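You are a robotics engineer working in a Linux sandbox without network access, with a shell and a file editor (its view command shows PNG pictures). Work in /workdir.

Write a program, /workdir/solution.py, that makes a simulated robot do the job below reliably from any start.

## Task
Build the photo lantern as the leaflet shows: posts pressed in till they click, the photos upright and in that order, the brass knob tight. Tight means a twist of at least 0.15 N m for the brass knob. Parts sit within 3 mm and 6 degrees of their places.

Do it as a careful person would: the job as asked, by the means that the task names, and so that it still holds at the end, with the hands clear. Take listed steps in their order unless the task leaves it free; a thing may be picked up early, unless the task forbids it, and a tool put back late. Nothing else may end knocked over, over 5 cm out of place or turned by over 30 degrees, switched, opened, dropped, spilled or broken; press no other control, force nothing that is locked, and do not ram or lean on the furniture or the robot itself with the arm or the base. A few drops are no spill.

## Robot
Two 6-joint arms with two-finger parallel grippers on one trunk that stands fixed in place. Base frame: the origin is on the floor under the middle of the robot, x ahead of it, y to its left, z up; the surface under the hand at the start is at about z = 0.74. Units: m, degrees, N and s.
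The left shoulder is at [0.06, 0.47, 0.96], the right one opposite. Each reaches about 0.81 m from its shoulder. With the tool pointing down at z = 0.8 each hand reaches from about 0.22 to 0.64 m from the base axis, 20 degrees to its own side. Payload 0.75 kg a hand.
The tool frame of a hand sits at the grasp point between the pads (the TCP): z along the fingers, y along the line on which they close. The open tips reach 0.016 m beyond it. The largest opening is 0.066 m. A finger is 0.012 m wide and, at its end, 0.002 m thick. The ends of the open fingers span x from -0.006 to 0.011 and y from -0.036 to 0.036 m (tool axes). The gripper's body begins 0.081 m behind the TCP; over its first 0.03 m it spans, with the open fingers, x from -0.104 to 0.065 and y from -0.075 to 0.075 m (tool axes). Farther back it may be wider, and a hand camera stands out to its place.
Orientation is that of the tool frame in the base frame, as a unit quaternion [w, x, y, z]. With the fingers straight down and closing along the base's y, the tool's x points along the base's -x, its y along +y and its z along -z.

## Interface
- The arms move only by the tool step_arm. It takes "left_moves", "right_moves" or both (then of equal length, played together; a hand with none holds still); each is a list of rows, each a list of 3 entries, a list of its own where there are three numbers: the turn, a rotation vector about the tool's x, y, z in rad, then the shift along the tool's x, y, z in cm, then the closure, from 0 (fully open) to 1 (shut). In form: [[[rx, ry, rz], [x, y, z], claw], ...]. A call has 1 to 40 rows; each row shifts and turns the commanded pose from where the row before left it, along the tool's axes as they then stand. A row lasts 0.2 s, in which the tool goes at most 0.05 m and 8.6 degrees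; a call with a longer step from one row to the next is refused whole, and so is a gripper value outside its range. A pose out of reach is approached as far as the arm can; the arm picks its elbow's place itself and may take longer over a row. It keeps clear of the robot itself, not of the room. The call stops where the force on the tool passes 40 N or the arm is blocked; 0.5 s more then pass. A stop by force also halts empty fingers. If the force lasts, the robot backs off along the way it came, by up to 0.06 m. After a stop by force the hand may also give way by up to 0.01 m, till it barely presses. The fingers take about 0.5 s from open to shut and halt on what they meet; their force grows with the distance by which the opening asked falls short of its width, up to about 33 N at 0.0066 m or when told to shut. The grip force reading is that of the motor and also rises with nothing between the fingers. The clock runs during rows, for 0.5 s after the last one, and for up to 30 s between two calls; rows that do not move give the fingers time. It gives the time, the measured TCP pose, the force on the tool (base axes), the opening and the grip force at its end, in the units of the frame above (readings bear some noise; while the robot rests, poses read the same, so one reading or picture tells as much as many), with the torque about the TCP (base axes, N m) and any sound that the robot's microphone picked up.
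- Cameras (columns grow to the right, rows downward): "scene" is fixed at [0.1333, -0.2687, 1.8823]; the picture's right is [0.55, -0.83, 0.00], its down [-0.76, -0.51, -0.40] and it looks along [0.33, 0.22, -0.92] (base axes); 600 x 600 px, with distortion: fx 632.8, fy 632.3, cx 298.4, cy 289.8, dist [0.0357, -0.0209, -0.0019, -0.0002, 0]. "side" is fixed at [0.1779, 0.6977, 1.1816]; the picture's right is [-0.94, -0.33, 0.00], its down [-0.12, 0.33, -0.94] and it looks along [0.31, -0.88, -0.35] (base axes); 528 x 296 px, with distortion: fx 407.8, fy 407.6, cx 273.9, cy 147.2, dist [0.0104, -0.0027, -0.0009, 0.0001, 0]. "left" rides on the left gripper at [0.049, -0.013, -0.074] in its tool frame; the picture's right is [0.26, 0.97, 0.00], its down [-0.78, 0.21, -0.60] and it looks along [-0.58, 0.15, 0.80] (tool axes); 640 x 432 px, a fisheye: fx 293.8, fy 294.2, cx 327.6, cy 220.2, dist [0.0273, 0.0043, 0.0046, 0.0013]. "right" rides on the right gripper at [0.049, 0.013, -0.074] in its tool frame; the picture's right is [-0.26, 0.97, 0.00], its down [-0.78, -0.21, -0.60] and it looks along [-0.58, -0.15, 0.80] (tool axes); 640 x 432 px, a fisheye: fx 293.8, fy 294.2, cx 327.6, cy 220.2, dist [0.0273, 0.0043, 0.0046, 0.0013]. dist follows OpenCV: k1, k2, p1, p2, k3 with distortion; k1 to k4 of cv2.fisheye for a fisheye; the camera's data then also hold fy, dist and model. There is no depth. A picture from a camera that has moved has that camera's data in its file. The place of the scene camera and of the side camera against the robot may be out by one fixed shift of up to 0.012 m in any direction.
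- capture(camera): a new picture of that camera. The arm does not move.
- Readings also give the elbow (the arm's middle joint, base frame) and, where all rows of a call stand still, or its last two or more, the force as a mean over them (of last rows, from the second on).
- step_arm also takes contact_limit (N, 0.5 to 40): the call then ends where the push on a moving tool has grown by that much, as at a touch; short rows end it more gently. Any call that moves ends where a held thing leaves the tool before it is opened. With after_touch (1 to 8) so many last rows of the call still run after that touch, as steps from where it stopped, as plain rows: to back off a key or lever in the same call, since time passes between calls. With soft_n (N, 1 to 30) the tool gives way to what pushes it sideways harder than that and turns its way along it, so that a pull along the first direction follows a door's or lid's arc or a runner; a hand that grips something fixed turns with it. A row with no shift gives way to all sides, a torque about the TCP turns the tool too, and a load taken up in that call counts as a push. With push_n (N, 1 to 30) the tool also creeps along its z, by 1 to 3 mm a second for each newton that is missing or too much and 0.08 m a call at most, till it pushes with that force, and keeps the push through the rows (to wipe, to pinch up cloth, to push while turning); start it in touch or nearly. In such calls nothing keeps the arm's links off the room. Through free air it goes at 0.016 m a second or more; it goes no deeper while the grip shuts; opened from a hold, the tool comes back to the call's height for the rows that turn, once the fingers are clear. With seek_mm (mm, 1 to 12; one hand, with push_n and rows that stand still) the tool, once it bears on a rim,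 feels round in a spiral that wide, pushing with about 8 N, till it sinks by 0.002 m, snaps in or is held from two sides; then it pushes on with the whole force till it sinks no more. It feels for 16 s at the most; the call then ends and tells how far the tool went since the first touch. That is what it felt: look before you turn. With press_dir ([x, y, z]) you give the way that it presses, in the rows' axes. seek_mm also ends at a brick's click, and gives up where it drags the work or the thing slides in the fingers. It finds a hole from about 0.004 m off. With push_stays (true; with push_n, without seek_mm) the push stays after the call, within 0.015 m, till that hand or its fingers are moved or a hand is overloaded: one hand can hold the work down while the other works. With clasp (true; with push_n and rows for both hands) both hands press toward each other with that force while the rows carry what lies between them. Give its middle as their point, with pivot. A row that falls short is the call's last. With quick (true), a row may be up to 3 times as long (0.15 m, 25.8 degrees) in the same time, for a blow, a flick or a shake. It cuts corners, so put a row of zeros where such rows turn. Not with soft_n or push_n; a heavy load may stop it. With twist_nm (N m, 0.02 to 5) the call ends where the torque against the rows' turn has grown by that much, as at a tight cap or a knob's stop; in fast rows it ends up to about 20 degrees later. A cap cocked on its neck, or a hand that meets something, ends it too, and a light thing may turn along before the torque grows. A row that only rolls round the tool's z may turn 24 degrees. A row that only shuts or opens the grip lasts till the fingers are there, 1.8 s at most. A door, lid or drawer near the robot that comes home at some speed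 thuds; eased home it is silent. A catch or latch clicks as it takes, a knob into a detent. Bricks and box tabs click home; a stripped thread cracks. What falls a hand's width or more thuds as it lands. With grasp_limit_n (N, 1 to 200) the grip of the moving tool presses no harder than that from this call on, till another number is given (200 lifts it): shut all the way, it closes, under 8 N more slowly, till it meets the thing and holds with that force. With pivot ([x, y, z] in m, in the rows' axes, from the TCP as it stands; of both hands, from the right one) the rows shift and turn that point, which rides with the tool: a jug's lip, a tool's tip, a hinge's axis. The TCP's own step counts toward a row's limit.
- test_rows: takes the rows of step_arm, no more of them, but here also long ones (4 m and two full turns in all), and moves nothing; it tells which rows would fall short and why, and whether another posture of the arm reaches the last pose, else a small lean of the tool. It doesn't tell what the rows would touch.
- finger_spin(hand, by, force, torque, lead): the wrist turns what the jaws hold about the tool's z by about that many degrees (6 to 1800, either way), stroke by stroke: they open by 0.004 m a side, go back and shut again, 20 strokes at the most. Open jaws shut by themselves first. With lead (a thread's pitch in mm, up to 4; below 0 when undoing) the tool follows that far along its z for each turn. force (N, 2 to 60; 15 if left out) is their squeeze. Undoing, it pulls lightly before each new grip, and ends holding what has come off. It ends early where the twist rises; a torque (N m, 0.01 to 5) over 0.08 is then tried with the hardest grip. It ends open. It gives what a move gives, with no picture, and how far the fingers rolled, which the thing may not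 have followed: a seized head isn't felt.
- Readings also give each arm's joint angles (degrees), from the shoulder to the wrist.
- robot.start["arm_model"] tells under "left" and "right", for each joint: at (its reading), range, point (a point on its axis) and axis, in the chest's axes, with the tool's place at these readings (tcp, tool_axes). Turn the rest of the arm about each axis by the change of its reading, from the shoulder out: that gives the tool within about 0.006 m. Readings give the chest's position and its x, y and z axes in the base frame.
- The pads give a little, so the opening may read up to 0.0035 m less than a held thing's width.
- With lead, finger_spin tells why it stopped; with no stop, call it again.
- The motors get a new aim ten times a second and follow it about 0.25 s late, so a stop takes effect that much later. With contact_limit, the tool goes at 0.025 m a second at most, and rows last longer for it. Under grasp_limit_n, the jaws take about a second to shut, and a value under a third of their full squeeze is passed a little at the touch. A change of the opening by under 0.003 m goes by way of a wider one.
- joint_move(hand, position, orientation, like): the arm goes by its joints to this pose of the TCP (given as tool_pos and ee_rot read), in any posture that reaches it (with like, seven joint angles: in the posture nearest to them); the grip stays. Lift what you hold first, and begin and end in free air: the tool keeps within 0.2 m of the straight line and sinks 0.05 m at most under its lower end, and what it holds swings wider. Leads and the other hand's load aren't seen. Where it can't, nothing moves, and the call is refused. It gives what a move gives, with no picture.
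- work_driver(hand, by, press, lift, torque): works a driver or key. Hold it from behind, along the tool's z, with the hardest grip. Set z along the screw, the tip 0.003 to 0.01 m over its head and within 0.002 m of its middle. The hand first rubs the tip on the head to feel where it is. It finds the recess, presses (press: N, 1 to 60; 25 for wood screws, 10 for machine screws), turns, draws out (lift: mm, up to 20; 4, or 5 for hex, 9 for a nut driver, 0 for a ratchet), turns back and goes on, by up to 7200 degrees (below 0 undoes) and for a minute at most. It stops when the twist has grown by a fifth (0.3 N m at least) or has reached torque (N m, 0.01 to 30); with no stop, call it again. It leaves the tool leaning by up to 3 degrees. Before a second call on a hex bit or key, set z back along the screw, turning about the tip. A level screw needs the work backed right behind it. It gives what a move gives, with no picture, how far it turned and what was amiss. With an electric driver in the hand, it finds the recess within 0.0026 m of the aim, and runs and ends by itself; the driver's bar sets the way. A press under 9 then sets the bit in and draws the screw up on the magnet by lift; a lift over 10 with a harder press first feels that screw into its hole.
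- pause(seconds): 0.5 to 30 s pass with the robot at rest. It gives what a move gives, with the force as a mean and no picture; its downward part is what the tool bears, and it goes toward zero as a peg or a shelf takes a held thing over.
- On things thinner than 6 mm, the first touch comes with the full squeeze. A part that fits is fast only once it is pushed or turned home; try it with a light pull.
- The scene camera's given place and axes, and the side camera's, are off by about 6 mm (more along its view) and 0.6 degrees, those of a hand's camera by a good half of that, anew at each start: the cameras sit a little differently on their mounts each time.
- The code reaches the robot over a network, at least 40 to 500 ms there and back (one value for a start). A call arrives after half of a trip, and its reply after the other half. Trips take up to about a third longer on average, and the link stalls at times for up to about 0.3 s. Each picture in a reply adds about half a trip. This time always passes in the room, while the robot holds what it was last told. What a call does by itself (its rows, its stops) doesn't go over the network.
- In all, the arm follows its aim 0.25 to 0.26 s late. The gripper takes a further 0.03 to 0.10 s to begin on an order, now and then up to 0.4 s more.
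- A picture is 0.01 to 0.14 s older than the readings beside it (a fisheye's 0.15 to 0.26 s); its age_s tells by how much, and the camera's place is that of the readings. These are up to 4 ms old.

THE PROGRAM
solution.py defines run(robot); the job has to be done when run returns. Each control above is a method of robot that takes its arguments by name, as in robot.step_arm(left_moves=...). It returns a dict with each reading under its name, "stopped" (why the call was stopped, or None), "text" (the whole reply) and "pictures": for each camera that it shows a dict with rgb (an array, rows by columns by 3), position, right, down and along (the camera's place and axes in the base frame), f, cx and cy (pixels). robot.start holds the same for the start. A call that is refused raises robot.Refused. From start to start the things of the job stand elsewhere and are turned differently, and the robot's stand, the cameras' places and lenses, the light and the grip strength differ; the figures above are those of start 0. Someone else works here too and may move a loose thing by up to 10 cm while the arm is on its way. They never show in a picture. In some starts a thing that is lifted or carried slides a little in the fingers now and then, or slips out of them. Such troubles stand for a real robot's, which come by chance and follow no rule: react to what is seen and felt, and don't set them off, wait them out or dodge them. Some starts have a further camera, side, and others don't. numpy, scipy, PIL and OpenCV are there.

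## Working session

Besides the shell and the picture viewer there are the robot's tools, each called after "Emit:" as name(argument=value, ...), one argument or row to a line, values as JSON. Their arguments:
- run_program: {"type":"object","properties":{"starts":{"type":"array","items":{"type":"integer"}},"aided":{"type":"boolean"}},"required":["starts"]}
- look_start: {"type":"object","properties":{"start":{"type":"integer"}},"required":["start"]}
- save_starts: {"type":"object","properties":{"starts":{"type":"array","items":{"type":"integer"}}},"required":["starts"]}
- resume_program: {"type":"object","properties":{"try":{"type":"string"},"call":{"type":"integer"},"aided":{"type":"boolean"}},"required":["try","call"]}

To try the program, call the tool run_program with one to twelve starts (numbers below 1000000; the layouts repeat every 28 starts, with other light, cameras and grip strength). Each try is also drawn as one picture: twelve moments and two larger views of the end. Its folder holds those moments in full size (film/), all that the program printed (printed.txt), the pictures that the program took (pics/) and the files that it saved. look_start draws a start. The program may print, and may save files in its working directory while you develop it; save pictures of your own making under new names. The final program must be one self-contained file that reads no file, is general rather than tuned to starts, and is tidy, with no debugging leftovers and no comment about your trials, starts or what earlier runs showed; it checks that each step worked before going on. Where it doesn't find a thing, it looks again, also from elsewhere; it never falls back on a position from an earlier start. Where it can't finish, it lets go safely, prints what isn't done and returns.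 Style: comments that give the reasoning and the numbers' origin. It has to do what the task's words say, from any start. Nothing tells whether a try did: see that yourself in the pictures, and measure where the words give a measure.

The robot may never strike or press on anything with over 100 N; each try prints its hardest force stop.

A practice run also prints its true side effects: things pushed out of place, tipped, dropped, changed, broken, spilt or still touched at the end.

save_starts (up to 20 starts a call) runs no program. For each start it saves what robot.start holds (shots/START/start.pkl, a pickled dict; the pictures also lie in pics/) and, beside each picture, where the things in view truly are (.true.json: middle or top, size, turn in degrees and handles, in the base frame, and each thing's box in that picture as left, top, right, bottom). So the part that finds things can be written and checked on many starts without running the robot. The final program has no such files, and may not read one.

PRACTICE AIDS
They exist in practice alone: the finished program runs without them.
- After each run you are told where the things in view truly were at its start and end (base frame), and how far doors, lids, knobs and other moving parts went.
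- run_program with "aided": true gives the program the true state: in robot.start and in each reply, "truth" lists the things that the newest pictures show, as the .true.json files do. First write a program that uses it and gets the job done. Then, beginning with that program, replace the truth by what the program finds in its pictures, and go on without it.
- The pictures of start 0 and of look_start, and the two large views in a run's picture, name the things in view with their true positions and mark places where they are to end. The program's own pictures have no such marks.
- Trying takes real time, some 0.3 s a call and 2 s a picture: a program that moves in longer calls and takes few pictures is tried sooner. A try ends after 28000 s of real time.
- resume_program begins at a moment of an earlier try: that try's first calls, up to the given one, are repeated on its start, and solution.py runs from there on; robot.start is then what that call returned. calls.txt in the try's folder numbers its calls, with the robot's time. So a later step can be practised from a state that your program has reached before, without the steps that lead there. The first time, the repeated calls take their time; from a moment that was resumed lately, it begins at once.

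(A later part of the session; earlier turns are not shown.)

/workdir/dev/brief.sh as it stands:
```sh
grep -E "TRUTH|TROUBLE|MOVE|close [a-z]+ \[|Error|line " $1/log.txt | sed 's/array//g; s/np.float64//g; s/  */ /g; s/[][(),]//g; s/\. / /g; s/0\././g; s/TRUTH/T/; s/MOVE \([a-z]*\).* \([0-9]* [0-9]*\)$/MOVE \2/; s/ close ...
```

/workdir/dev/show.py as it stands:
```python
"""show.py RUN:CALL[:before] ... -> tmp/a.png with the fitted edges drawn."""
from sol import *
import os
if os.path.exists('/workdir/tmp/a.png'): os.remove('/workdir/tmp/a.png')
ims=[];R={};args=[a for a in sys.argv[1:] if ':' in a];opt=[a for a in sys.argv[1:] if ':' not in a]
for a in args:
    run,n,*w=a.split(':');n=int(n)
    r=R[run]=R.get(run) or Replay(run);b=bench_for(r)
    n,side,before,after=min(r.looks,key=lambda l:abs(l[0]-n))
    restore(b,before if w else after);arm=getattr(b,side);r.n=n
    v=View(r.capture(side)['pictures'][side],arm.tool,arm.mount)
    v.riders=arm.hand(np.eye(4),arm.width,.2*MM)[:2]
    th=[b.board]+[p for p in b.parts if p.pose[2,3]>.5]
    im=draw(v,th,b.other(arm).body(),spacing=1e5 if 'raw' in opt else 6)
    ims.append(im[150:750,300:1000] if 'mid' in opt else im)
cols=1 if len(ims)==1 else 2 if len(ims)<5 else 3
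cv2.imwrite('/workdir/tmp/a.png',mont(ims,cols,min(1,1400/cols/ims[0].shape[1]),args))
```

Emit:
run_program(
  starts=[43,45,101,106,112,116,119,127],
  aided=true,
)

```text
start 43: the program ran to its end; ended at 1528 s after 419 calls; force stops 0; side effects: none; picture: runs/033_start43/film.png
truly, at the start (base frame, m): weighted lantern base middle [0.461, -0.047, 0.764], turned 2.0 degrees; flameless votive middle [0.489, 0.261, 0.782], turned -95.0 degrees; spring photo middle [0.442, 0.265, 0.799], turned -90.0 degrees; summer photo middle [0.557, 0.39, 0.799], turned -90.0 degrees; autumn photo middle [0.442, 0.39, 0.799], turned -90.0 degrees; winter photo middle [0.557, 0.265, 0.799], turned -90.0 degrees; roof deck middle [0.336, 0.386, 0.78], turned -135.0 degrees; pitched roof middle [0.343, -0.184, 0.766], turned -170.0 degrees; roof cowl middle [0.277, 0.159, 0.755], turned 88.0 degrees; grooved post middle [0.555, -0.01, 0.812], turned -90.0 degrees; grooved post middle [0.555, -0.07, 0.812], turned -90.0 degrees; grooved post middle [0.555, -0.13, 0.812], turned -90.0 degrees; grooved post middle [0.555, -0.19, 0.812], turned -90.0 degrees; brass knob middle [0.312, 0.06, 0.759], turned -177.0 degrees; yellow baby t-shirt middle [0.504, -0.778, 0.765], its own corners (two of the hem, then the upper outer ends) [[0.459, -0.757, 0.746], [0.491, -0.761, 0.747], [0.442, -0.748, 0.748], [0.534, -0.832, 0.746]], the middle of its top edge [0.511, -0.709, 0.747], 28% lying open; linen basket middle [0.495, -0.77, 0.757], turned -90.0 degrees
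truly, at the end (base frame, m): weighted lantern base middle [0.315, 0.042, 0.764], turned -15.0 degrees; flameless votive middle [0.489, 0.261, 0.782], turned -95.0 degrees; spring photo middle [0.442, 0.265, 0.799], turned -90.0 degrees; summer photo middle [0.557, 0.39, 0.799], turned -90.0 degrees; autumn photo middle [0.442, 0.39, 0.799], turned -90.0 degrees; winter photo middle [0.557, 0.265, 0.799], turned -90.0 degrees; roof deck middle [0.336, 0.386, 0.78], turned -135.0 degrees; pitched roof middle [0.343, -0.184, 0.766], turned -170.0 degrees; roof cowl middle [0.277, 0.159, 0.755], turned 88.0 degrees; grooved post middle [0.35, -0.006, 0.789], turned 139.0 degrees; grooved post middle [0.308, 0.022, 0.789], turned -34.0 degrees; grooved post middle [0.555, -0.13, 0.812], turned -89.0 degrees; grooved post middle [0.555, -0.19, 0.812], turned -90.0 degrees; brass knob middle [0.318, 0.565, 0.75], turned -102.0 degrees; yellow baby t-shirt middle [0.504, -0.778, 0.765], its own corners (two of the hem, then the upper outer ends) [[0.459, -0.757, 0.746], [0.491, -0.761, 0.747], [0.442, -0.748, 0.748], [0.534, -0.832, 0.746]], the middle of its top edge [0.511, -0.709, 0.747], 28% lying open; linen basket middle [0.495, -0.77, 0.757], turned -90.0 degrees
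fit the post: dropped
fit the post: the post is nowhere to be seen
fit the post: the post is nowhere to be seen
fit the post: the fingers didn't close on the post
fit the post: stopped in row 18 (right hand): the held thing left the tool; the commanded pose is now the measured one
real 2213 cpu 626 MB 407

start 45: the program ran to its end; ended at 1357 s after 773 calls; force stops 0; side effects: none; picture: runs/033_start45/film.png
truly, at the start (base frame, m): weighted lantern base middle [0.547, -0.027, 0.764], turned 77.0 degrees; flameless votive middle [0.418, -0.118, 0.782], turned 167.0 degrees; spring photo middle [0.492, 0.115, 0.799], turned -90.0 degrees; summer photo middle [0.607, 0.24, 0.799], turned -90.0 degrees; autumn photo middle [0.492, 0.24, 0.799], turned -90.0 degrees; winter photo middle [0.607, 0.115, 0.799], turned -90.0 degrees; roof deck middle [0.363, 0.219, 0.78], turned 97.0 degrees; pitched roof middle [0.346, -0.287, 0.766], turned -176.0 degrees; roof cowl middle [0.483, -0.401, 0.751], turned 126.0 degrees; grooved post middle [0.605, -0.16, 0.812], turned -90.0 degrees; grooved post middle [0.605, -0.22, 0.812], turned -90.0 degrees; grooved post middle [0.605, -0.28, 0.812], turned -90.0 degrees; grooved post middle [0.605, -0.34, 0.812], turned -90.0 degrees; brass knob middle [0.339, -0.091, 0.759], turned -43.0 degrees; lantern project board middle [0.47, -0.035, 0.751], turned -90.0 degrees
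truly, at the end (base frame, m): weighted lantern base middle [0.364, 0.02, 0.764], turned 76.0 degrees; flameless votive middle [0.418, -0.118, 0.782], turned 166.0 degrees; spring photo middle [0.491, 0.115, 0.799], turned -90.0 degrees; summer photo middle [0.606, 0.24, 0.799], turned -90.0 degrees; autumn photo middle [0.491, 0.24, 0.799], turned -90.0 degrees; winter photo middle [0.606, 0.115, 0.799], turned -90.0 degrees; roof deck middle [0.363, 0.219, 0.78], turned 97.0 degrees; pitched roof middle [0.346, -0.287, 0.766], turned -176.0 degrees; roof cowl middle [0.483, -0.401, 0.751], turned 126.0 degrees; grooved post middle [0.606, -0.159, 0.816], turned -90.0 degrees; grooved post middle [0.605, -0.22, 0.812], turned -90.0 degrees; grooved post middle [0.605, -0.28, 0.812], turned -90.0 degrees; grooved post middle [0.605, -0.34, 0.812], turned -90.0 degrees; brass knob middle [0.6, 0.39, 0.75], turned 17.0 degrees; yellow baby t-shirt middle [0.553, -0.928, 0.765], its own corners (two of the hem, then the upper outer ends) [[0.509, -0.907, 0.746], [0.541, -0.911, 0.747], [0.491, -0.898, 0.748], [0.584, -0.982, 0.746]], the middle of its top edge [0.561, -0.859, 0.747], 28% lying open; linen basket middle [0.545, -0.92, 0.757], turned -90.0 degrees
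fit the post: dropped
fit the post: the post didn't click
fit the post: the post didn't click
fit the post: the post didn't click
fit the post: the post didn't click
fit the post: the post didn't click
fit the post: the post didn't click
fit the post: the post didn't click
fit the post: the post didn't click
fit the post: the post didn't click
Not done: fit the post, fit the post, fit the post, fit the post, fit the votive, fit the green photo, fit the blue photo, fit the orange photo, fit the white photo, fit the deck, fit the roof, fit the cowl, fit the knob, tighten the knob
real 2237 cpu 231 MB 358

start 101: the program ran to its end; ended at 334 s after 143 calls; force stops 0; side effects: none; picture: runs/033_start101/film.png
truly, at the start (base frame, m): weighted lantern base middle [0.547, -0.027, 0.764], turned 77.0 degrees; flameless votive middle [0.418, -0.118, 0.782], turned 167.0 degrees; spring photo middle [0.492, 0.115, 0.799], turned -90.0 degrees; summer photo middle [0.607, 0.24, 0.799], turned -90.0 degrees; autumn photo middle [0.492, 0.24, 0.799], turned -90.0 degrees; winter photo middle [0.607, 0.115, 0.799], turned -90.0 degrees; roof deck middle [0.363, 0.219, 0.78], turned 97.0 degrees; pitched roof middle [0.346, -0.287, 0.766], turned -176.0 degrees; roof cowl middle [0.483, -0.401, 0.751], turned 126.0 degrees; grooved post middle [0.605, -0.16, 0.812], turned -90.0 degrees; grooved post middle [0.605, -0.22, 0.812], turned -90.0 degrees; grooved post middle [0.605, -0.28, 0.812], turned -90.0 degrees; grooved post middle [0.605, -0.34, 0.812], turned -90.0 degrees; brass knob middle [0.339, -0.091, 0.759], turned -43.0 degrees; yellow baby t-shirt middle [0.553, -0.928, 0.765], its own corners (two of the hem, then the upper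 outer ends) [[0.509, -0.907, 0.746], [0.541, -0.911, 0.747], [0.491, -0.898, 0.748], [0.584, -0.982, 0.746]], the middle of its top edge [0.561, -0.859, 0.747], 28% lying open; linen basket middle [0.545, -0.92, 0.757], turned -90.0 degrees
truly, at the end (base frame, m): weighted lantern base middle [0.362, -0.027, 0.764], turned 75.0 degrees; flameless votive middle [0.344, -0.135, 0.782], turned 168.0 degrees; spring photo middle [0.5, 0.116, 0.799], turned -90.0 degrees; summer photo middle [0.607, 0.24, 0.799], turned -90.0 degrees; autumn photo middle [0.492, 0.24, 0.799], turned -90.0 degrees; winter photo middle [0.607, 0.115, 0.799], turned -90.0 degrees; roof deck middle [0.363, 0.219, 0.78], turned 97.0 degrees; pitched roof middle [0.346, -0.287, 0.766], turned -176.0 degrees; roof cowl middle [0.483, -0.401, 0.751], turned 126.0 degrees; grooved post middle [0.469, 0.048, 0.759], turned 164.0 degrees; grooved post middle [0.605, -0.22, 0.812], turned -90.0 degrees; grooved post middle [0.605, -0.28, 0.812], turned -90.0 degrees; grooved post middle [0.605, -0.34, 0.812], turned -90.0 degrees; brass knob middle [0.494, -0.235, 0.759], turned -42.0 degrees; yellow baby t-shirt middle [0.553, -0.928, 0.765], its own corners (two of the hem, then the upper outer ends) [[0.509, -0.907, 0.746], [0.541, -0.911, 0.747], [0.491, -0.898, 0.748], [0.584, -0.982, 0.746]], the middle of its top edge [0.561, -0.859, 0.747], 28% lying open; linen basket middle [0.545, -0.92, 0.757], turned -90.0 degrees
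fit the post: dropped
fit the post: the post has fallen over and can't be stood up
fit the post: the post has fallen over and can't be stood up
fit the post: the post has fallen over and can't be stood up
fit the post: the post has fallen over and can't be stood up
fit the post: the post has fallen over and can't be stood up
fit the post: the post has fallen over and can't be stood up
fit the post: the post has fallen over and can't be stood up
fit the post: the post has fallen over and can't be stood up
fit the post: the post has fallen over and can't be stood up
Not done: fit the post, fit the post, fit the post, fit the post, fit the votive, fit the green photo, fit the blue photo, fit the orange photo, fit the white photo, fit the deck, fit the roof, fit the cowl, fit the knob, tighten the knob
real 573 cpu 90 MB 348

start 106: the program ran to its end; ended at 1407 s after 670 calls; force stops 0; side effects: none; picture: runs/033_start106/film.png
truly, at the start (base frame, m): weighted lantern base middle [0.56, -0.042, 0.764], turned -52.0 degrees; flameless votive middle [0.539, 0.156, 0.782], turned -104.0 degrees; spring photo middle [0.492, 0.115, 0.799], turned -90.0 degrees; summer photo middle [0.607, 0.24, 0.799], turned -90.0 degrees; autumn photo middle [0.492, 0.24, 0.799], turned -90.0 degrees; winter photo middle [0.607, 0.115, 0.799], turned -90.0 degrees; roof deck middle [0.399, 0.253, 0.78], turned -103.0 degrees; pitched roof middle [0.335, -0.111, 0.766], turned -91.0 degrees; roof cowl middle [0.638, -0.434, 0.746], turned 65.0 degrees; grooved post middle [0.605, -0.16, 0.812], turned -90.0 degrees; grooved post middle [0.605, -0.22, 0.812], turned -90.0 degrees; grooved post middle [0.605, -0.28, 0.812], turned -90.0 degrees;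 grooved post middle [0.605, -0.34, 0.812], turned -90.0 degrees; brass knob middle [0.442, -0.193, 0.759], turned 79.0 degrees; yellow baby t-shirt middle [0.554, -0.928, 0.765], its own corners (two of the hem, then the upper outer ends) [[0.509, -0.907, 0.746], [0.541, -0.911, 0.747], [0.492, -0.898, 0.748], [0.584, -0.982, 0.746]], the middle of its top edge [0.561, -0.859, 0.747], 28% lying open; linen basket middle [0.545, -0.92, 0.757], turned -90.0 degrees
truly, at the end (base frame, m): weighted lantern base middle [0.37, 0.062, 0.764], turned -82.0 degrees; flameless votive middle [0.539, 0.157, 0.782], turned -104.0 degrees; spring photo middle [0.491, 0.116, 0.799], turned -90.0 degrees; summer photo middle [0.606, 0.241, 0.799], turned -90.0 degrees; autumn photo middle [0.491, 0.241, 0.799], turned -90.0 degrees; winter photo middle [0.606, 0.116, 0.799], turned -90.0 degrees; roof deck middle [0.399, 0.254, 0.78], turned -103.0 degrees; pitched roof middle [0.396, -0.461, 0.757], turned -180.0 degrees; roof cowl middle [0.638, -0.434, 0.746], turned 65.0 degrees; grooved post middle [0.606, -0.158, 0.816], turned 90.0 degrees; grooved post middle [0.605, -0.219, 0.812], turned -90.0 degrees; grooved post middle [0.605, -0.279, 0.812], turned -90.0 degrees; grooved post middle [0.605, -0.339, 0.812], turned -90.0 degrees; brass knob middle [0.442, -0.192, 0.759], turned 79.0 degrees; lantern project board middle [0.47, -0.034, 0.751], turned -90.0 degrees; lantern leaflet middle [0.778, 0.004, 0.873], turned -89.0 degrees
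fit the post: dropped
fit the post: the post didn't click
fit the post: the post didn't click
fit the post: the post didn't click
fit the post: the post didn't click
fit the post: the post didn't click
fit the post: the post didn't click
fit the post: the post didn't click
real 2236 cpu 181 MB 347

start 112: the program ran to its end; ended at 242 s after 91 calls; force stops 0; side effects: none; picture: runs/033_start112/film.png
truly, at the start (base frame, m): weighted lantern base middle [0.547, -0.025, 0.764], turned -47.0 degrees; flameless votive middle [0.59, -0.426, 0.773], turned -114.0 degrees; spring photo middle [0.492, 0.115, 0.799], turned -90.0 degrees; summer photo middle [0.607, 0.24, 0.799], turned -90.0 degrees; autumn photo middle [0.492, 0.24, 0.799], turned -90.0 degrees; winter photo middle [0.607, 0.115, 0.799], turned -90.0 degrees; roof deck middle [0.366, 0.113, 0.78], turned 75.0 degrees; pitched roof middle [0.37, -0.245, 0.766], turned -90.0 degrees; roof cowl middle [0.412, -0.377, 0.755], turned -135.0 degrees; grooved post middle [0.605, -0.16, 0.812], turned -90.0 degrees; grooved post middle [0.605, -0.22, 0.812], turned -90.0 degrees; grooved post middle [0.605, -0.28, 0.812], turned -90.0 degrees; grooved post middle [0.605, -0.34, 0.812], turned -90.0 degrees; brass knob middle [0.39, -0.153, 0.759], turned 114.0 degrees; lantern project board middle [0.47, -0.035, 0.751], turned -90.0 degrees; yellow baby t-shirt middle [0.554, -0.928, 0.765], its own corners (two of the hem, then the upper outer ends) [[0.509, -0.907, 0.746], [0.541, -0.911, 0.747], [0.492, -0.898, 0.748], [0.584, -0.982, 0.746]], the middle of its top edge [0.561, -0.859, 0.747], 28% lying open
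truly, at the end (base frame, m): weighted lantern base middle [0.363, -0.048, 0.764], turned -7.0 degrees; flameless votive middle [0.59, -0.426, 0.773], turned -114.0 degrees; spring photo middle [0.492, 0.115, 0.799], turned -90.0 degrees; summer photo middle [0.607, 0.24, 0.799], turned -90.0 degrees; autumn photo middle [0.492, 0.24, 0.799], turned -90.0 degrees; winter photo middle [0.607, 0.115, 0.799], turned -90.0 degrees; roof deck middle [0.366, 0.113, 0.78], turned 75.0 degrees; pitched roof middle [0.37, -0.245, 0.766], turned -90.0 degrees; roof cowl middle [0.412, -0.377, 0.755], turned -135.0 degrees; grooved post middle [0.312, 0.048, 0.759], turned -5.0 degrees; grooved post middle [0.605, -0.22, 0.812], turned -90.0 degrees; grooved post middle [0.605, -0.28, 0.812], turned -90.0 degrees; grooved post middle [0.605, -0.34, 0.812], turned -90.0 degrees; brass knob middle [0.39, -0.153, 0.759], turned 114.0 degrees; yellow baby t-shirt middle [0.554, -0.928, 0.765], its own corners (two of the hem, then the upper outer ends) [[0.509, -0.907, 0.746], [0.541, -0.911, 0.747], [0.492, -0.898, 0.748], [0.584, -0.982, 0.746]], the middle of its top edge [0.561, -0.859, 0.747], 28% lying open; linen basket middle [0.545, -0.92, 0.757], turned -90.0 degrees
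fit the post: dropped
fit the post: the post has fallen over and can't be stood up
fit the post: the post has fallen over and can't be stood up
fit the post: the post has fallen over and can't be stood up
fit the post: the post has fallen over and can't be stood up
fit the post: the post has fallen over and can't be stood up
fit the post: the post has fallen over and can't be stood up
fit the post: the post has fallen over and can't be stood up
fit the post: the post has fallen over and can't be stood up
fit the post: the post has fallen over and can't be stood up
Not done: fit the post, fit the post, fit the post, fit the post, fit the votive, fit the green photo, fit the blue photo, fit the orange photo, fit the white photo, fit the deck, fit the roof, fit the cowl, fit the knob, tighten the knob
real 439 cpu 84 MB 344

start 116: the program ran to its end; ended at 1136 s after 318 calls; force stops 0; side effects: none; picture: runs/033_start116/film.png
truly, at the start (base frame, m): weighted lantern base middle [0.38, -0.016, 0.764], turned 157.0 degrees; flameless votive middle [0.55, -0.131, 0.782], turned -4.0 degrees; spring photo middle [0.485, 0.163, 0.799], turned -89.0 degrees; summer photo middle [0.598, 0.289, 0.799], turned -89.0 degrees; autumn photo middle [0.483, 0.288, 0.799], turned -89.0 degrees; winter photo middle [0.6, 0.164, 0.799], turned -89.0 degrees; roof deck middle [0.343, 0.175, 0.78], turned -7.0 degrees; pitched roof middle [0.368, -0.199, 0.766], turned -89.0 degrees; roof cowl middle [0.587, -0.016, 0.755], turned -175.0 degrees; grooved post middle [0.602, -0.111, 0.812], turned -89.0 degrees; grooved post middle [0.603, -0.17, 0.812], turned -89.0 degrees; grooved post middle [0.604, -0.23, 0.812], turned -89.0 degrees; grooved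 post middle [0.605, -0.29, 0.812], turned -89.0 degrees; brass knob middle [0.359, -0.304, 0.759], turned 119.0 degrees; lantern project board middle [0.465, 0.012, 0.751], turned -89.0 degrees
truly, at the end (base frame, m): weighted lantern base middle [0.36, -0.02, 0.764], turned 167.0 degrees; flameless votive middle [0.55, -0.131, 0.782], turned -4.0 degrees; spring photo middle [0.485, 0.163, 0.799], turned -89.0 degrees; summer photo middle [0.598, 0.289, 0.799], turned -89.0 degrees; autumn photo middle [0.483, 0.288, 0.799], turned -89.0 degrees; winter photo middle [0.6, 0.164, 0.799], turned -89.0 degrees; roof deck middle [0.343, 0.175, 0.78], turned -7.0 degrees; pitched roof middle [0.368, -0.199, 0.766], turned -89.0 degrees; roof cowl middle [0.587, -0.016, 0.755], turned -175.0 degrees; grooved post middle [0.42, 0.015, 0.789], turned 81.0 degrees; grooved post middle [0.603, -0.17, 0.812], turned -89.0 degrees; grooved post middle [0.604, -0.23, 0.812], turned -89.0 degrees; grooved post middle [0.605, -0.29, 0.812], turned -89.0 degrees; brass knob middle [0.359, -0.304, 0.759], turned 119.0 degrees; yellow baby t-shirt middle [0.554, -0.878, 0.765], its own corners (two of the hem, then the upper outer ends) [[0.509, -0.857, 0.746], [0.541, -0.861, 0.747], [0.492, -0.848, 0.748], [0.584, -0.932, 0.746]], the middle of its top edge [0.561, -0.809, 0.747], 28% lying open; linen basket middle [0.545, -0.87, 0.757], turned -90.0 degrees
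fit the post: dropped
fit the post: the post isn't where it was
fit the post: the post is nowhere to be seen
fit the post: the post isn't where it was
fit the post: the post has fallen over and can't be stood up
fit the post: the post has fallen over and can't be stood up
Not done: fit the post, fit the post, fit the post, fit the post, fit the votive, fit the green photo, fit the blue photo, fit the orange photo, fit the white photo, fit the deck, fit the roof, fit the cowl, fit the knob, tighten the knob
real 1661 cpu 502 MB 381

start 119: the program ran to its end; ended at 1314 s after 640 calls; force stops 0; side effects: none; picture: runs/033_start119/film.png
truly, at the start (base frame, m): weighted lantern base middle [0.41, 0.006, 0.764], turned -175.0 degrees; flameless votive middle [0.362, -0.152, 0.782], turned -175.0 degrees; spring photo middle [0.442, 0.165, 0.799], turned -90.0 degrees; summer photo middle [0.557, 0.29, 0.799], turned -90.0 degrees; autumn photo middle [0.442, 0.29, 0.799], turned -90.0 degrees; winter photo middle [0.557, 0.165, 0.799], turned -90.0 degrees; roof deck middle [0.339, 0.253, 0.78], turned -151.0 degrees; pitched roof middle [0.349, -0.313, 0.766], turned -112.0 degrees; roof cowl middle [0.279, -0.188, 0.755], turned -28.0 degrees; grooved post middle [0.555, -0.11, 0.812], turned -90.0 degrees; grooved post middle [0.555, -0.17, 0.812], turned -90.0 degrees; grooved post middle [0.555, -0.23, 0.812], turned -90.0 degrees; grooved post middle [0.555, -0.29, 0.812], turned -90.0 degrees; brass knob middle [0.51, -0.38, 0.75], turned -132.0 degrees; lantern project board middle [0.42, 0.015, 0.751], turned -90.0 degrees
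truly, at the end (base frame, m): weighted lantern base middle [0.315, 0.002, 0.764], turned 166.0 degrees; flameless votive middle [0.362, -0.152, 0.782], turned -175.0 degrees; spring photo middle [0.44, 0.165, 0.799], turned -90.0 degrees; summer photo middle [0.555, 0.29, 0.799], turned -90.0 degrees; autumn photo middle [0.44, 0.29, 0.799], turned -90.0 degrees; winter photo middle [0.555, 0.165, 0.799], turned -90.0 degrees; roof deck middle [0.339, 0.253, 0.78], turned -151.0 degrees; pitched roof middle [0.349, -0.313, 0.766], turned -112.0 degrees; roof cowl middle [0.279, -0.188, 0.755], turned -29.0 degrees; grooved post middle [0.556, -0.109, 0.816], turned -90.0 degrees; grooved post middle [0.555, -0.17, 0.812], turned -90.0 degrees; grooved post middle [0.555, -0.23, 0.812], turned -90.0 degrees; grooved post middle [0.555, -0.29, 0.812], turned -90.0 degrees; brass knob middle [0.51, -0.38, 0.75], turned -132.0 degrees; lantern project board middle [0.42, 0.015, 0.751], turned -90.0 degrees; lantern leaflet middle [0.727, 0.131, 0.873], turned -93.0 degrees
fit the post: dropped
fit the post: the post didn't click
fit the post: the post didn't click
fit the post: the post didn't click
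fit the post: the post didn't click
fit the post: the post didn't click
fit the post: the post didn't click
fit the post: the post didn't click
real 2138 cpu 266 MB 367

start 127: the program ran to its end; ended at 1238 s after 523 calls; force stops 0; side effects: none; picture: runs/033_start127/film.png
truly, at the start (base frame, m): weighted lantern base middle [0.461, -0.047, 0.764], turned 2.0 degrees; flameless votive middle [0.489, 0.261, 0.782], turned -95.0 degrees; spring photo middle [0.442, 0.265, 0.799], turned -90.0 degrees; summer photo middle [0.557, 0.39, 0.799], turned -90.0 degrees; autumn photo middle [0.442, 0.39, 0.799], turned -90.0 degrees; winter photo middle [0.557, 0.265, 0.799], turned -90.0 degrees; roof deck middle [0.336, 0.386, 0.78], turned -135.0 degrees; pitched roof middle [0.343, -0.184, 0.766], turned -170.0 degrees; roof cowl middle [0.277, 0.159, 0.755], turned 88.0 degrees; grooved post middle [0.555, -0.01, 0.812], turned -90.0 degrees; grooved post middle [0.555, -0.07, 0.812], turned -90.0 degrees; grooved post middle [0.555, -0.13, 0.812], turned -90.0 degrees; grooved post middle [0.555, -0.19, 0.812], turned -90.0 degrees; brass knob middle [0.312, 0.06, 0.759], turned -177.0 degrees; lantern project board middle [0.42, 0.115, 0.751], turned -90.0 degrees; lantern leaflet middle [0.72, 0.101, 0.873], turned -93.0 degrees
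truly, at the end (base frame, m): weighted lantern base middle [0.332, 0.05, 0.764], turned -6.0 degrees; flameless votive middle [0.489, 0.261, 0.782], turned -95.0 degrees; spring photo middle [0.441, 0.265, 0.799], turned -90.0 degrees; summer photo middle [0.556, 0.39, 0.799], turned -90.0 degrees; autumn photo middle [0.441, 0.39, 0.799], turned -90.0 degrees; winter photo middle [0.556, 0.265, 0.799], turned -90.0 degrees; roof deck middle [0.336, 0.386, 0.78], turned -135.0 degrees; pitched roof middle [0.343, -0.184, 0.766], turned -170.0 degrees; roof cowl middle [0.277, 0.159, 0.755], turned 88.0 degrees; grooved post middle [0.382, 0.09, 0.828], turned -6.0 degrees; grooved post middle [0.292, 0.1, 0.828], turned -6.0 degrees; grooved post middle [0.372, 0.001, 0.828], turned 83.0 degrees; grooved post middle [0.283, 0.01, 0.828], turned 84.0 degrees; brass knob middle [0.32, 0.566, 0.75], turned -102.0 degrees; lantern project board middle [0.42, 0.115, 0.751], turned -90.0 degrees
fit the post: dropped
fit the post: dropped
fit the post: dropped
fit the post: dropped
real 1890 cpu 403 MB 372
```

```bash
cd /workdir; python3 build.py dev; grep -n -B1 -A26 "^def post_shape" src/30_parts.py; sed -n 1,32p src/30_parts.py | grep -v "^$"; for n in 45 106 119 101 112 127; do echo == $n; awk '/TROUBLE DROP/{f=1} f' runs/033_start$n/log.txt | grep -E "TRUTH|TROUBLE|MOVE|close post|tipping|TAKE" | sed 's/np.float64//g; s/  */ /g; s/fit the post//' | cut -c1-90 | head -9 | tr '\n' ';'; echo; done
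```

```text
2523 lines
57-
58:def post_shape():
59-    shape = Shape()
60-    half, groove, core = 9.9, 2.7, 5.4
61-    outline = []
62-    for quarter in range(4):
63-        axes = turn(quarter * 90 * DEG * Z)
64-        outline += [axes @ (x, y, 0) for x, y in
65-                    ((half, -groove), (core, -groove), (core, groove), (half, groove), (half, half))]
66-        shape.solid([axes @ corner for corner in itertools.product((groove, half), (groove, half), (0, POST_TOP))])
67-        for foot in (outline[-5], outline[-2], outline[-1]):
68-            shape.line(foot, foot + POST_TOP * Z)
69-    shape.solid(square(core, 0) + square(core, POST_TOP))
70-    shape.loop(outline)
71-    shape.loop([corner + POST_TOP * Z for corner in outline])
72-    shape.cone(3, POST_TOP, 3, 108)
73-    shape.cone(3, 108, 1.9, PEG_TOP)
74-    shape.circle(1.9, PEG_TOP)
75-    shape.block(square(5.6, 0.3 - TENON), square(5.6, 0))
76-    return shape
77-
78-
79-def photo_shape():
80-    shape = Shape()
81-    shape.block(square(2, 0, half_y=39), square(2, 100, half_y=39))
82-    for x in (-2, 2):  # the picture is printed on both faces
83-        shape.loop([(x, -26.4, 12.4), (x, 26.4, 12.4), (x, 26.4, 87.6), (x, -26.4, 87.6)])
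84-    return shape
# ---------------------------------------------------------------------------
# The kit and the hand. Sizes are in millimetres, measured in close-up pictures.
# A part's origin lies under its middle, on the face that it rests on when built in.
# ---------------------------------------------------------------------------
TABLE_Z = 0.74                  # m, as the task says
BOARD_Z = TABLE_Z + 9 * MM      # the top of the project board
BOARD_HALF = (174.3, 349.5)
RACK_PLACES = [(135, y, 13.8) for y in (-125, -185, -245, -305)]
STAND_PLACES = [(x, y, 0) for x in (25.2, 140.2) for y in (150, 275)]
CORNER = 45         # from the lantern's axis to a post's, along either side
BASE_TOP = 30
RECESS_FLOOR = 25
TENON = 13          # a post's square foot
POST_TOP = 102
PEG_TOP = 111
DECK_TOP = 10
BLOCK_TOP = 43
STUD_TOP = 62
ROOF_TOP = 34
COWL_TOP = 12
def board_shape():
    shape = Shape()
    shape.loop(square(BOARD_HALF[0], 0, half_y=BOARD_HALF[1]), pitch=2)
    for x in range(-150, 151, 50):
        shape.line((x, -325, 0), (x, 325, 0), LINE, 2)
    for y in range(-325, 326, 50):
== 45
TROUBLE DROP 2 81;TROUBLE 90  dropped ; close post [520. -49. 809.] {(0.0): 0.48}; close post [519. -49. 809.] {(0.0): 0.28}; close post [273. 472. 801.] {(10.0): 0.24, (0.0): 0.24}; close post [272. 472. 801.] {(0.0): 0.28, (10.0): 0.33}; close post [494. -77. 759.] {(100.0): 0.27, (90.0): 0.32}; close post [ 485. -103. 759.] {(90.0): 0.37}; close post [ 362. -780. 750.] {(90.0): 0.06};
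== 106
TROUBLE DROP 1 129;TROUBLE 91  dropped ; close post [524. 14. 809.] {(0.0): 0.5}; close post [524. 13. 809.] {(0.0): 0.3}; close post [264. -14. 750.] {(90.0): 0.22}; close post [469. -27. 759.] {(90.0): 0.47};TRUTH post ([0.459, -0.041, 0.759], 90) [469. -27. 759.] 90 False; tipping cost 3.9;MOVE post [421. -23. 759.] [ 526. -496. 750.] 90 90;
== 119
TROUBLE DROP 1 85;TROUBLE 55  dropped ; close post [474. -64. 759.] {(90.0): 0.42}; close post [475. -65. 759.] {(90.0): 0.4}; close post [480. -68. 759.] {(90.0): 0.4}; close post [480. -68. 758.] {(90.0): 0.38}; close post [475. -64. 760.] {(90.0): 0.23}; close post [475. -64. 759.] {(90.0): 0.23}; close post [503. 646. 750.] {(0.0): 0.09, (90.0): 0.11};
== 101
TROUBLE DROP 3 47;TROUBLE 113  dropped ; close post [473. 39. 759.] {(90.0): 0.59}; close post [474. 39. 759.] {(90.0): 0.53};TRUTH post ([0.469, 0.048, 0.759], 90) [474. 39. 759.] 90 False; tipping cost inf; tipping cost inf; tipping cost inf;TROUBLE 124  the post has fallen over and can't be stood up ;
== 112
TROUBLE DROP 3 45;TROUBLE 54  dropped ; close post [414. 3. 839.] {(90.0): 0.14, (0.0): 0.17}; close post [320. 57. 759.] {(90.0): 0.4}; close post [320. 57. 759.] {(90.0): 0.43};TRUTH post ([0.312, 0.048, 0.759], 90) [320. 57. 759.] 90 False; tipping cost inf; tipping cost inf; tipping cost inf;
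== 127
TROUBLE DROP 0 28;TROUBLE 83  dropped ; close post [544. -11. 810.] {(0.0): 0.45}; close post [544. -11. 810.] {(0.0): 0.45};TRUTH post ([0.555, -0.009, 0.812], 0) [544. -11. 810.] 0 False;TAKE post ('right', 40) 94;MOVE DONE 0 304;TAKE post ('right', 30) 135;TROUBLE DROP 1 167;
```

```bash
cd /workdir; export OMP_NUM_THREADS=1; cat dev/crop.py; for n in 45 106 119 101 112 116 43 127; do echo -n "$n: "; awk '/TROUBLE DROP/{f=1} f' runs/033_start$n/log.txt | grep -B1 -E "close post" | grep -v "^--" | sed 's/np.float64//g; s/ t[0-9]* look.*//; s/close post//; s/[][(),]//g; s/\. / /g; s/\.0:/:/g; s/  */ /g' | head -24 | tr -d '\n' | cut -c1-420; echo; done
```

```text
"""crop.py PART RUN:CALL ... [draw] -> tmp/a.png, zoomed on the part."""
from sol import *
R={}
def load(a,before=False):
    run,n=a.split(':');n=int(n)
    r=R[run]=R.get(run) or Replay(run);b=bench_for(r)
    n,side,bef,after=min(r.looks,key=lambda l:abs(l[0]-n))
    restore(b,bef if before else after);arm=getattr(b,side);r.n=n
    v=View(r.capture(side)['pictures'][side],arm.tool,arm.mount)
    v.riders=arm.hand(np.eye(4),arm.width,1.2*MM)[:2]
    return b,arm,v
def crop(v,th,marks=True,size=280,grow=1.25):
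    c=v.project(th.middle);h=max(12,int(grow*th.radius/norm(th.middle-v.camera[:3,3])*v.focal[0]));s=size/2/h
    M=np.array([[s,0,size/2-s*c[0]],[0,s,size/2-s*c[1]]])
    im=cv2.warpAffine(v.rgb[...,::-1].copy(),M,(size,size),flags=cv2.INTER_CUBIC)
    if marks:
        m=v.marks([th],(),3)
        for p in m.pixels@M[:,:2].T+M[:,2]: cv2.circle(im,tuple(np.round(p*16).astype(int)),14,(0,0,255),-1,cv2.LINE_AA,4)
    return im
if __name__=='__main__':
    args=[a for a in sys.argv[2:] if ':' in a];ims=[]
    for a in args:
        b,arm,v=load(a);ims.append(crop(v,getattr(b,sys.argv[1]),'draw' in sys.argv))
    cv2.imwrite('/workdir/tmp/a.png',mont(ims,5,1,[a[9:] for a in args]))
45:  #97 520 -49 809 {0: 0.48} #100 519 -49 809 {0: 0.28} #103 273 472 801 {10: 0.24 0: 0.24} #105 272 472 801 {0: 0.28 10: 0.33} #108 494 -77 759 {100: 0.27 90: 0.32} #111 485 -103 759 {90: 0.37} #117 362 -780 750 {90: 0.06} #121 482 -111 759 {90: 0.58} #124 482 -110 759 {90: 0.56}

106:  #98 524 14 809 {0: 0.5} #101 524 13 809 {0: 0.3} #104 264 -14 750 {90: 0.22} #107 469 -27 759 {90: 0.47}

119:  #62 474 -64 759 {90: 0.42} #65 475 -65 759 {90: 0.4} #68 480 -68 759 {90: 0.4} #71 480 -68 758 {90: 0.38} #90 475 -64 760 {90: 0.23} #93 475 -64 759 {90: 0.23} #100 503 646 750 {0: 0.09 90: 0.11} #103 204 562 750 {80: 0.18 90: 0.21} #106 203 566 749 {0: 0.13 90: 0.15} #109 281 430 750 {90: 0.09}

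101:  #120 473 39 759 {90: 0.59} #123 474 39 759 {90: 0.53}

112:  #61 414 3 839 {90: 0.14 0: 0.17} #67 320 57 759 {90: 0.4} #70 320 57 759 {90: 0.43}

116:  #60 447 2 809 {0: 0.42} #63 448 1 810 {0: 0.26} #66 272 243 800 {0: 0.2 10: 0.21} #69 266 252 800 {10: 0.14 0: 0.14} #72 272 383 801 {0: 0.16 10: 0.19} #74 273 383 802 {10: 0.26} #80 440 22 809 {0: 0.13 20: 0.12} #89 415 19 827 {20: 0.05 0: 0.05} #103 678 606 750 {90: 0.17} #106 539 597 750 {90: 0.15} #109 611 617 749 {90: 0.15} #128 250 318 750 {90: 0.11}

43:  #103 390 73 839 {0: 0.13} #112 397 69 823 {20: 0.08} #115 385 -36 809 {10: 0.08 0: 0.09} #118 365 -46 808 {0: 0.07 10: 0.06 20: 0.07} #127 579 -204 804 {20: 0.08} #146 527 767 750 {90: 0.14} #149 634 707 750 {90: 0.19} #152 567 742 749 {90: 0.11} #155 650 842 764 {100: 0.1 90: 0.11 80: 0.12} #162 356 -34 809 {0: 0.18 90: 0.15 10: 0.16} #171 359 -39 809 {30: 0.15 0: 0.15 10: 0.13 20: 0.14} #174 352 791 750 {90: 0.12}

127:  #91 544 -11 810 {0: 0.45} #93 544 -11 810 {0: 0.45} #158 544 -72 810 {0: 0.38} #160 545 -72 810 {0: 0.39} #163 351 116 809 {0: 0.33} #166 589 -113 800 {0: 0.33} #181 557 65 759 {90: 0.39} #184 558 63 761 {90: 0.33} #195 88 587 750 {0: 0.1 80: 0.1 10: 0.1 90: 0.11} #198 625 -257 750 {90: 0.25} #201 624 -256 750 {0: 0.13 90: 0.16} #212 286 97 827 {0: 0.03}
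```

```bash
cd /workdir/dev; export OMP_NUM_THREADS=1; python3 show.py 033_start45:97 033_start45:121 033_start106:107 033_start119:62 033_start101:120 033_start112:67 033_start116:60 033_start43:162 033_start127:181 raw
```

```text
(no output)
```

View /workdir/tmp/a.png

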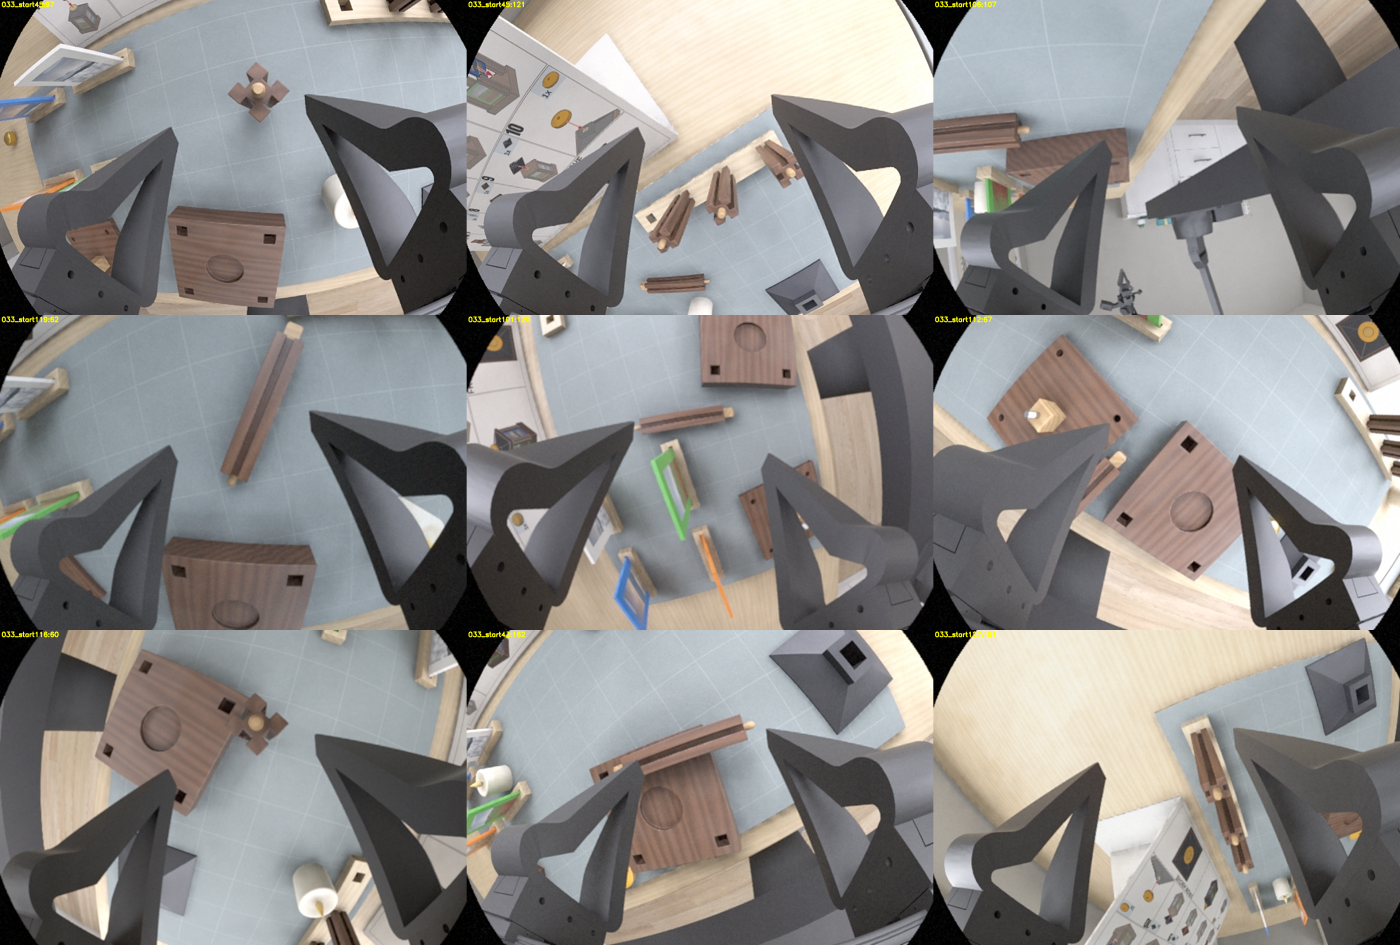

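```bash
cd /workdir; sed -n 8,136p src/20_shape.py; sed -n 1,316p src/40_vision.py | grep -n "def \|^class "
```

```text
STEP, LINE, HOLE = 0, 1, 2  # any change of colour; a pale printed line; a rim that is dark inside


class Solid:
    def __init__(self, corners):
        self.corners = np.asarray(corners, float)
        hull = ConvexHull(self.corners)
        self.planes = np.unique(hull.equations.round(6), axis=0)
        self.middle = (self.corners.min(0) + self.corners.max(0)) / 2
        self.radius = norm(self.corners - self.middle).max()
        ends = self.corners[np.c_[hull.simplices.ravel(), np.roll(hull.simplices, 1, 1).ravel()]]
        self.skin = np.concatenate([np.linspace(a, b, int(norm(b - a) / (8 * MM)) + 2) for a, b in ends])

    def hides(self, eye, points, margin):
        """Which of the lines of sight from eye to points pass through the solid, grown by margin."""
        outside = self.planes[:, :3] @ eye + self.planes[:, 3] - margin
        rate = (points - eye) @ self.planes[:, :3].T + 1e-12
        cross = -outside / rate
        enter = np.where(rate < 0, cross, 0).max(1)
        leave = np.where(rate > 0, cross, 1).min(1)
        return np.maximum(enter, 0) < np.minimum(leave, 1)

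    def clearance(self, points):
        """Distance to the farthest face plane: never more than the true distance."""
        return (points @ self.planes[:, :3].T + self.planes[:, 3]).max(-1)


def square(half, z, x=0.0, y=0.0, half_y=None):
    a, b = half, half if half_y is None else half_y
    return [(x - a, y - b, z), (x + a, y - b, z), (x + a, y + b, z), (x - a, y + b, z)]


def ring(radius, z, x=0.0, y=0.0, sides=24):
    a = np.arange(sides) * 2 * np.pi / sides
    return list(np.c_[x + radius * np.cos(a), y + radius * np.sin(a), np.full(sides, z)])


class Shape:
    def __init__(self):
        # A row of edges: point (3), direction (3), length stood for, kind, number of the edge.
        self.edges = np.zeros((0, 9))
        self.cones, self.rims, self.solids = [], [], []

    def _edge(self, points, directions, length, kind):
        number = self.edges[-1, 8] + 1 if len(self.edges) else 0
        rest = np.tile([length * MM, kind, number], (len(points), 1))
        self.edges = np.r_[self.edges, np.c_[points * MM, directions, rest]]

    def line(self, a, b, kind=STEP, pitch=1.0):
        a, b = np.array(a, float), np.array(b, float)
        length = norm(b - a)
        n = max(2, round(length / pitch))
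        share = (np.arange(n)[:, None] + 0.5) / n
        self._edge(a + share * (b - a), np.tile((b - a) / length, (n, 1)), length / n, kind)

    def loop(self, corners, kind=STEP, pitch=1.0):
        for a, b in zip(corners, corners[1:] + corners[:1]):
            self.line(a, b, kind, pitch)

    def circle(self, radius, z, x=0.0, y=0.0, kind=STEP):
        n = max(16, round(2 * np.pi * radius))
        points = np.array(ring(radius, z, x, y, n))
        self._edge(points, np.cross(Z, points - (x, y, z)) / radius, 2 * np.pi * radius / n, kind)

    def solid(self, corners):
        self.solids.append(Solid(np.array(corners) * MM))

    def block(self, foot, top, pitch=1.0):
        """A solid between two outlines, with all its edges."""
        self.loop(foot, pitch=pitch)
        self.loop(top, pitch=pitch)
        for a, b in zip(foot, top):
            self.line(a, b, pitch=pitch)
        self.solid(foot + top)

    def cone(self, r0, z0, r1, z1):
        """A round piece on the z axis. Its outline depends on where it is seen from."""
        self.cones.append(np.array([r0, z0, r1, z1]) * MM)
        self.solid(ring(r0, z0) + ring(r1, z1))

    def lathe(self, *profile):
        """A polished round piece, from pairs of radius and height. It shows no edges but its outline."""
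        for a, b in zip(profile, profile[1:]):
            self.cone(*a, *b)
        closed = np.array([(0, profile[0][1]), *profile, (0, profile[-1][1])]) * MM
        self.rims += zip(closed, closed[1:], closed[2:])

    def skin(self):
        """Points all over the solids, thinned out to one in 4 mm; corners come first."""
        points = np.concatenate([s.corners for s in self.solids] + [s.skin for s in self.solids])
        return points[np.unique(np.floor(points / (4 * MM)), axis=0, return_index=True)[1]]

    def box(self):
        return self.skin.min(0), self.skin.max(0)

    def core(self):
        """Points well inside: from whichever side, their pixels show the thing's colour."""
        low, high = self.box
        points = np.random.default_rng(0).uniform(low, high, (4000, 3))
        depth = -np.min([s.clearance(points) for s in self.solids], 0)
        return points[depth > min(0.4 * depth.max(), 3 * MM)][:40]

    def clearance(self, points, enough):
        points = points[((points > self.box[0] - enough) & (points < self.box[1] + enough)).all(1)]
        return min(s.clearance(points).min(initial=enough) for s in self.solids) if len(points) else enough

    def seen_from(self, eye):
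        """All edge rows, with the outlines of the round pieces for this eye."""
        rows = [self.edges]
        x, y, z = eye
        for r0, z0, r1, z1 in self.cones:
            ratio = (r0 + (r1 - r0) * (z - z0) / (z1 - z0)) / (np.hypot(x, y) + 1e-9)
            for side in (-1, 1) if abs(ratio) < 1 else ():
                angle = np.arctan2(y, x) + side * np.arccos(ratio)
                out = np.array([np.cos(angle), np.sin(angle), 0])
                a, b = r0 * out + z0 * Z, r1 * out + z1 * Z
                n = max(1, round(norm(b - a) / MM))
                rest = np.r_[(b - a) / norm(b - a), norm(b - a) / n, STEP, 5000 + side * (not self.rims)]
                rows.append(np.c_[a + (np.arange(n)[:, None] + 0.5) / n * (b - a), np.tile(rest, (n, 1))])
        for below, (r, height), above in self.rims:  # a rim is outline where just one of its two faces is in sight
            out = np.array(ring(1, 0, sides=round(2 * np.pi * r / MM)))
            facing = [(out @ eye - r) * (z1 - height) - (z - height) * (r1 - r) for r1, z1 in (below, above)]
            out = out[facing[0] * facing[1] > 0]
            rows.append(np.c_[r * out + height * Z, np.cross(Z, out), np.tile([MM, STEP, 5000], (len(out), 1))])
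        return np.concatenate(rows)

14:def contrast(change):
19:def camera_pose(picture):
24:class View:
27:    def __init__(self, picture, anchor, mount=np.eye(4)):
39:    def camera(self):
42:    def project(self, points):
59:    def inside(self, pixels, border=4):
66:    def sample(self, image, pixels):
70:    def with_riders(self, things):
73:    def hidden(self, points, things):
86:    def covered(self, things):
97:    def marks(self, things, others=(), spacing=SPACING):
125:    def motion(self, marks, origin):
130:    def peaks(self, marks, reach):
153:    def edge_maps(self, blur):
159:    def thin_edges(self):
168:            def smear(image, length):
172:            def beside(image, distance):
189:    def edge_score(self, marks, pixels, blur):
196:    def search(self, marks, origin, cov, count=6, budget=12000):
222:    def fit(self, things, priors, others=(), reaches=(8, 3)):
262:    def find_self(self, things, cov, others=()):
271:    def find_thing(self, things, cov, others=(), count=6):
281:    def track(self, things, stirred, moved, others):
296:class Marks:
297:    def __init__(self, points, pixels, across, kind, owner, weight):
301:    def thinned(self, most):
306:class Fit:
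307:    def __init__(self, cov, shown, met):
310:    def count(self, *things):
314:    def share(self, *things):
```

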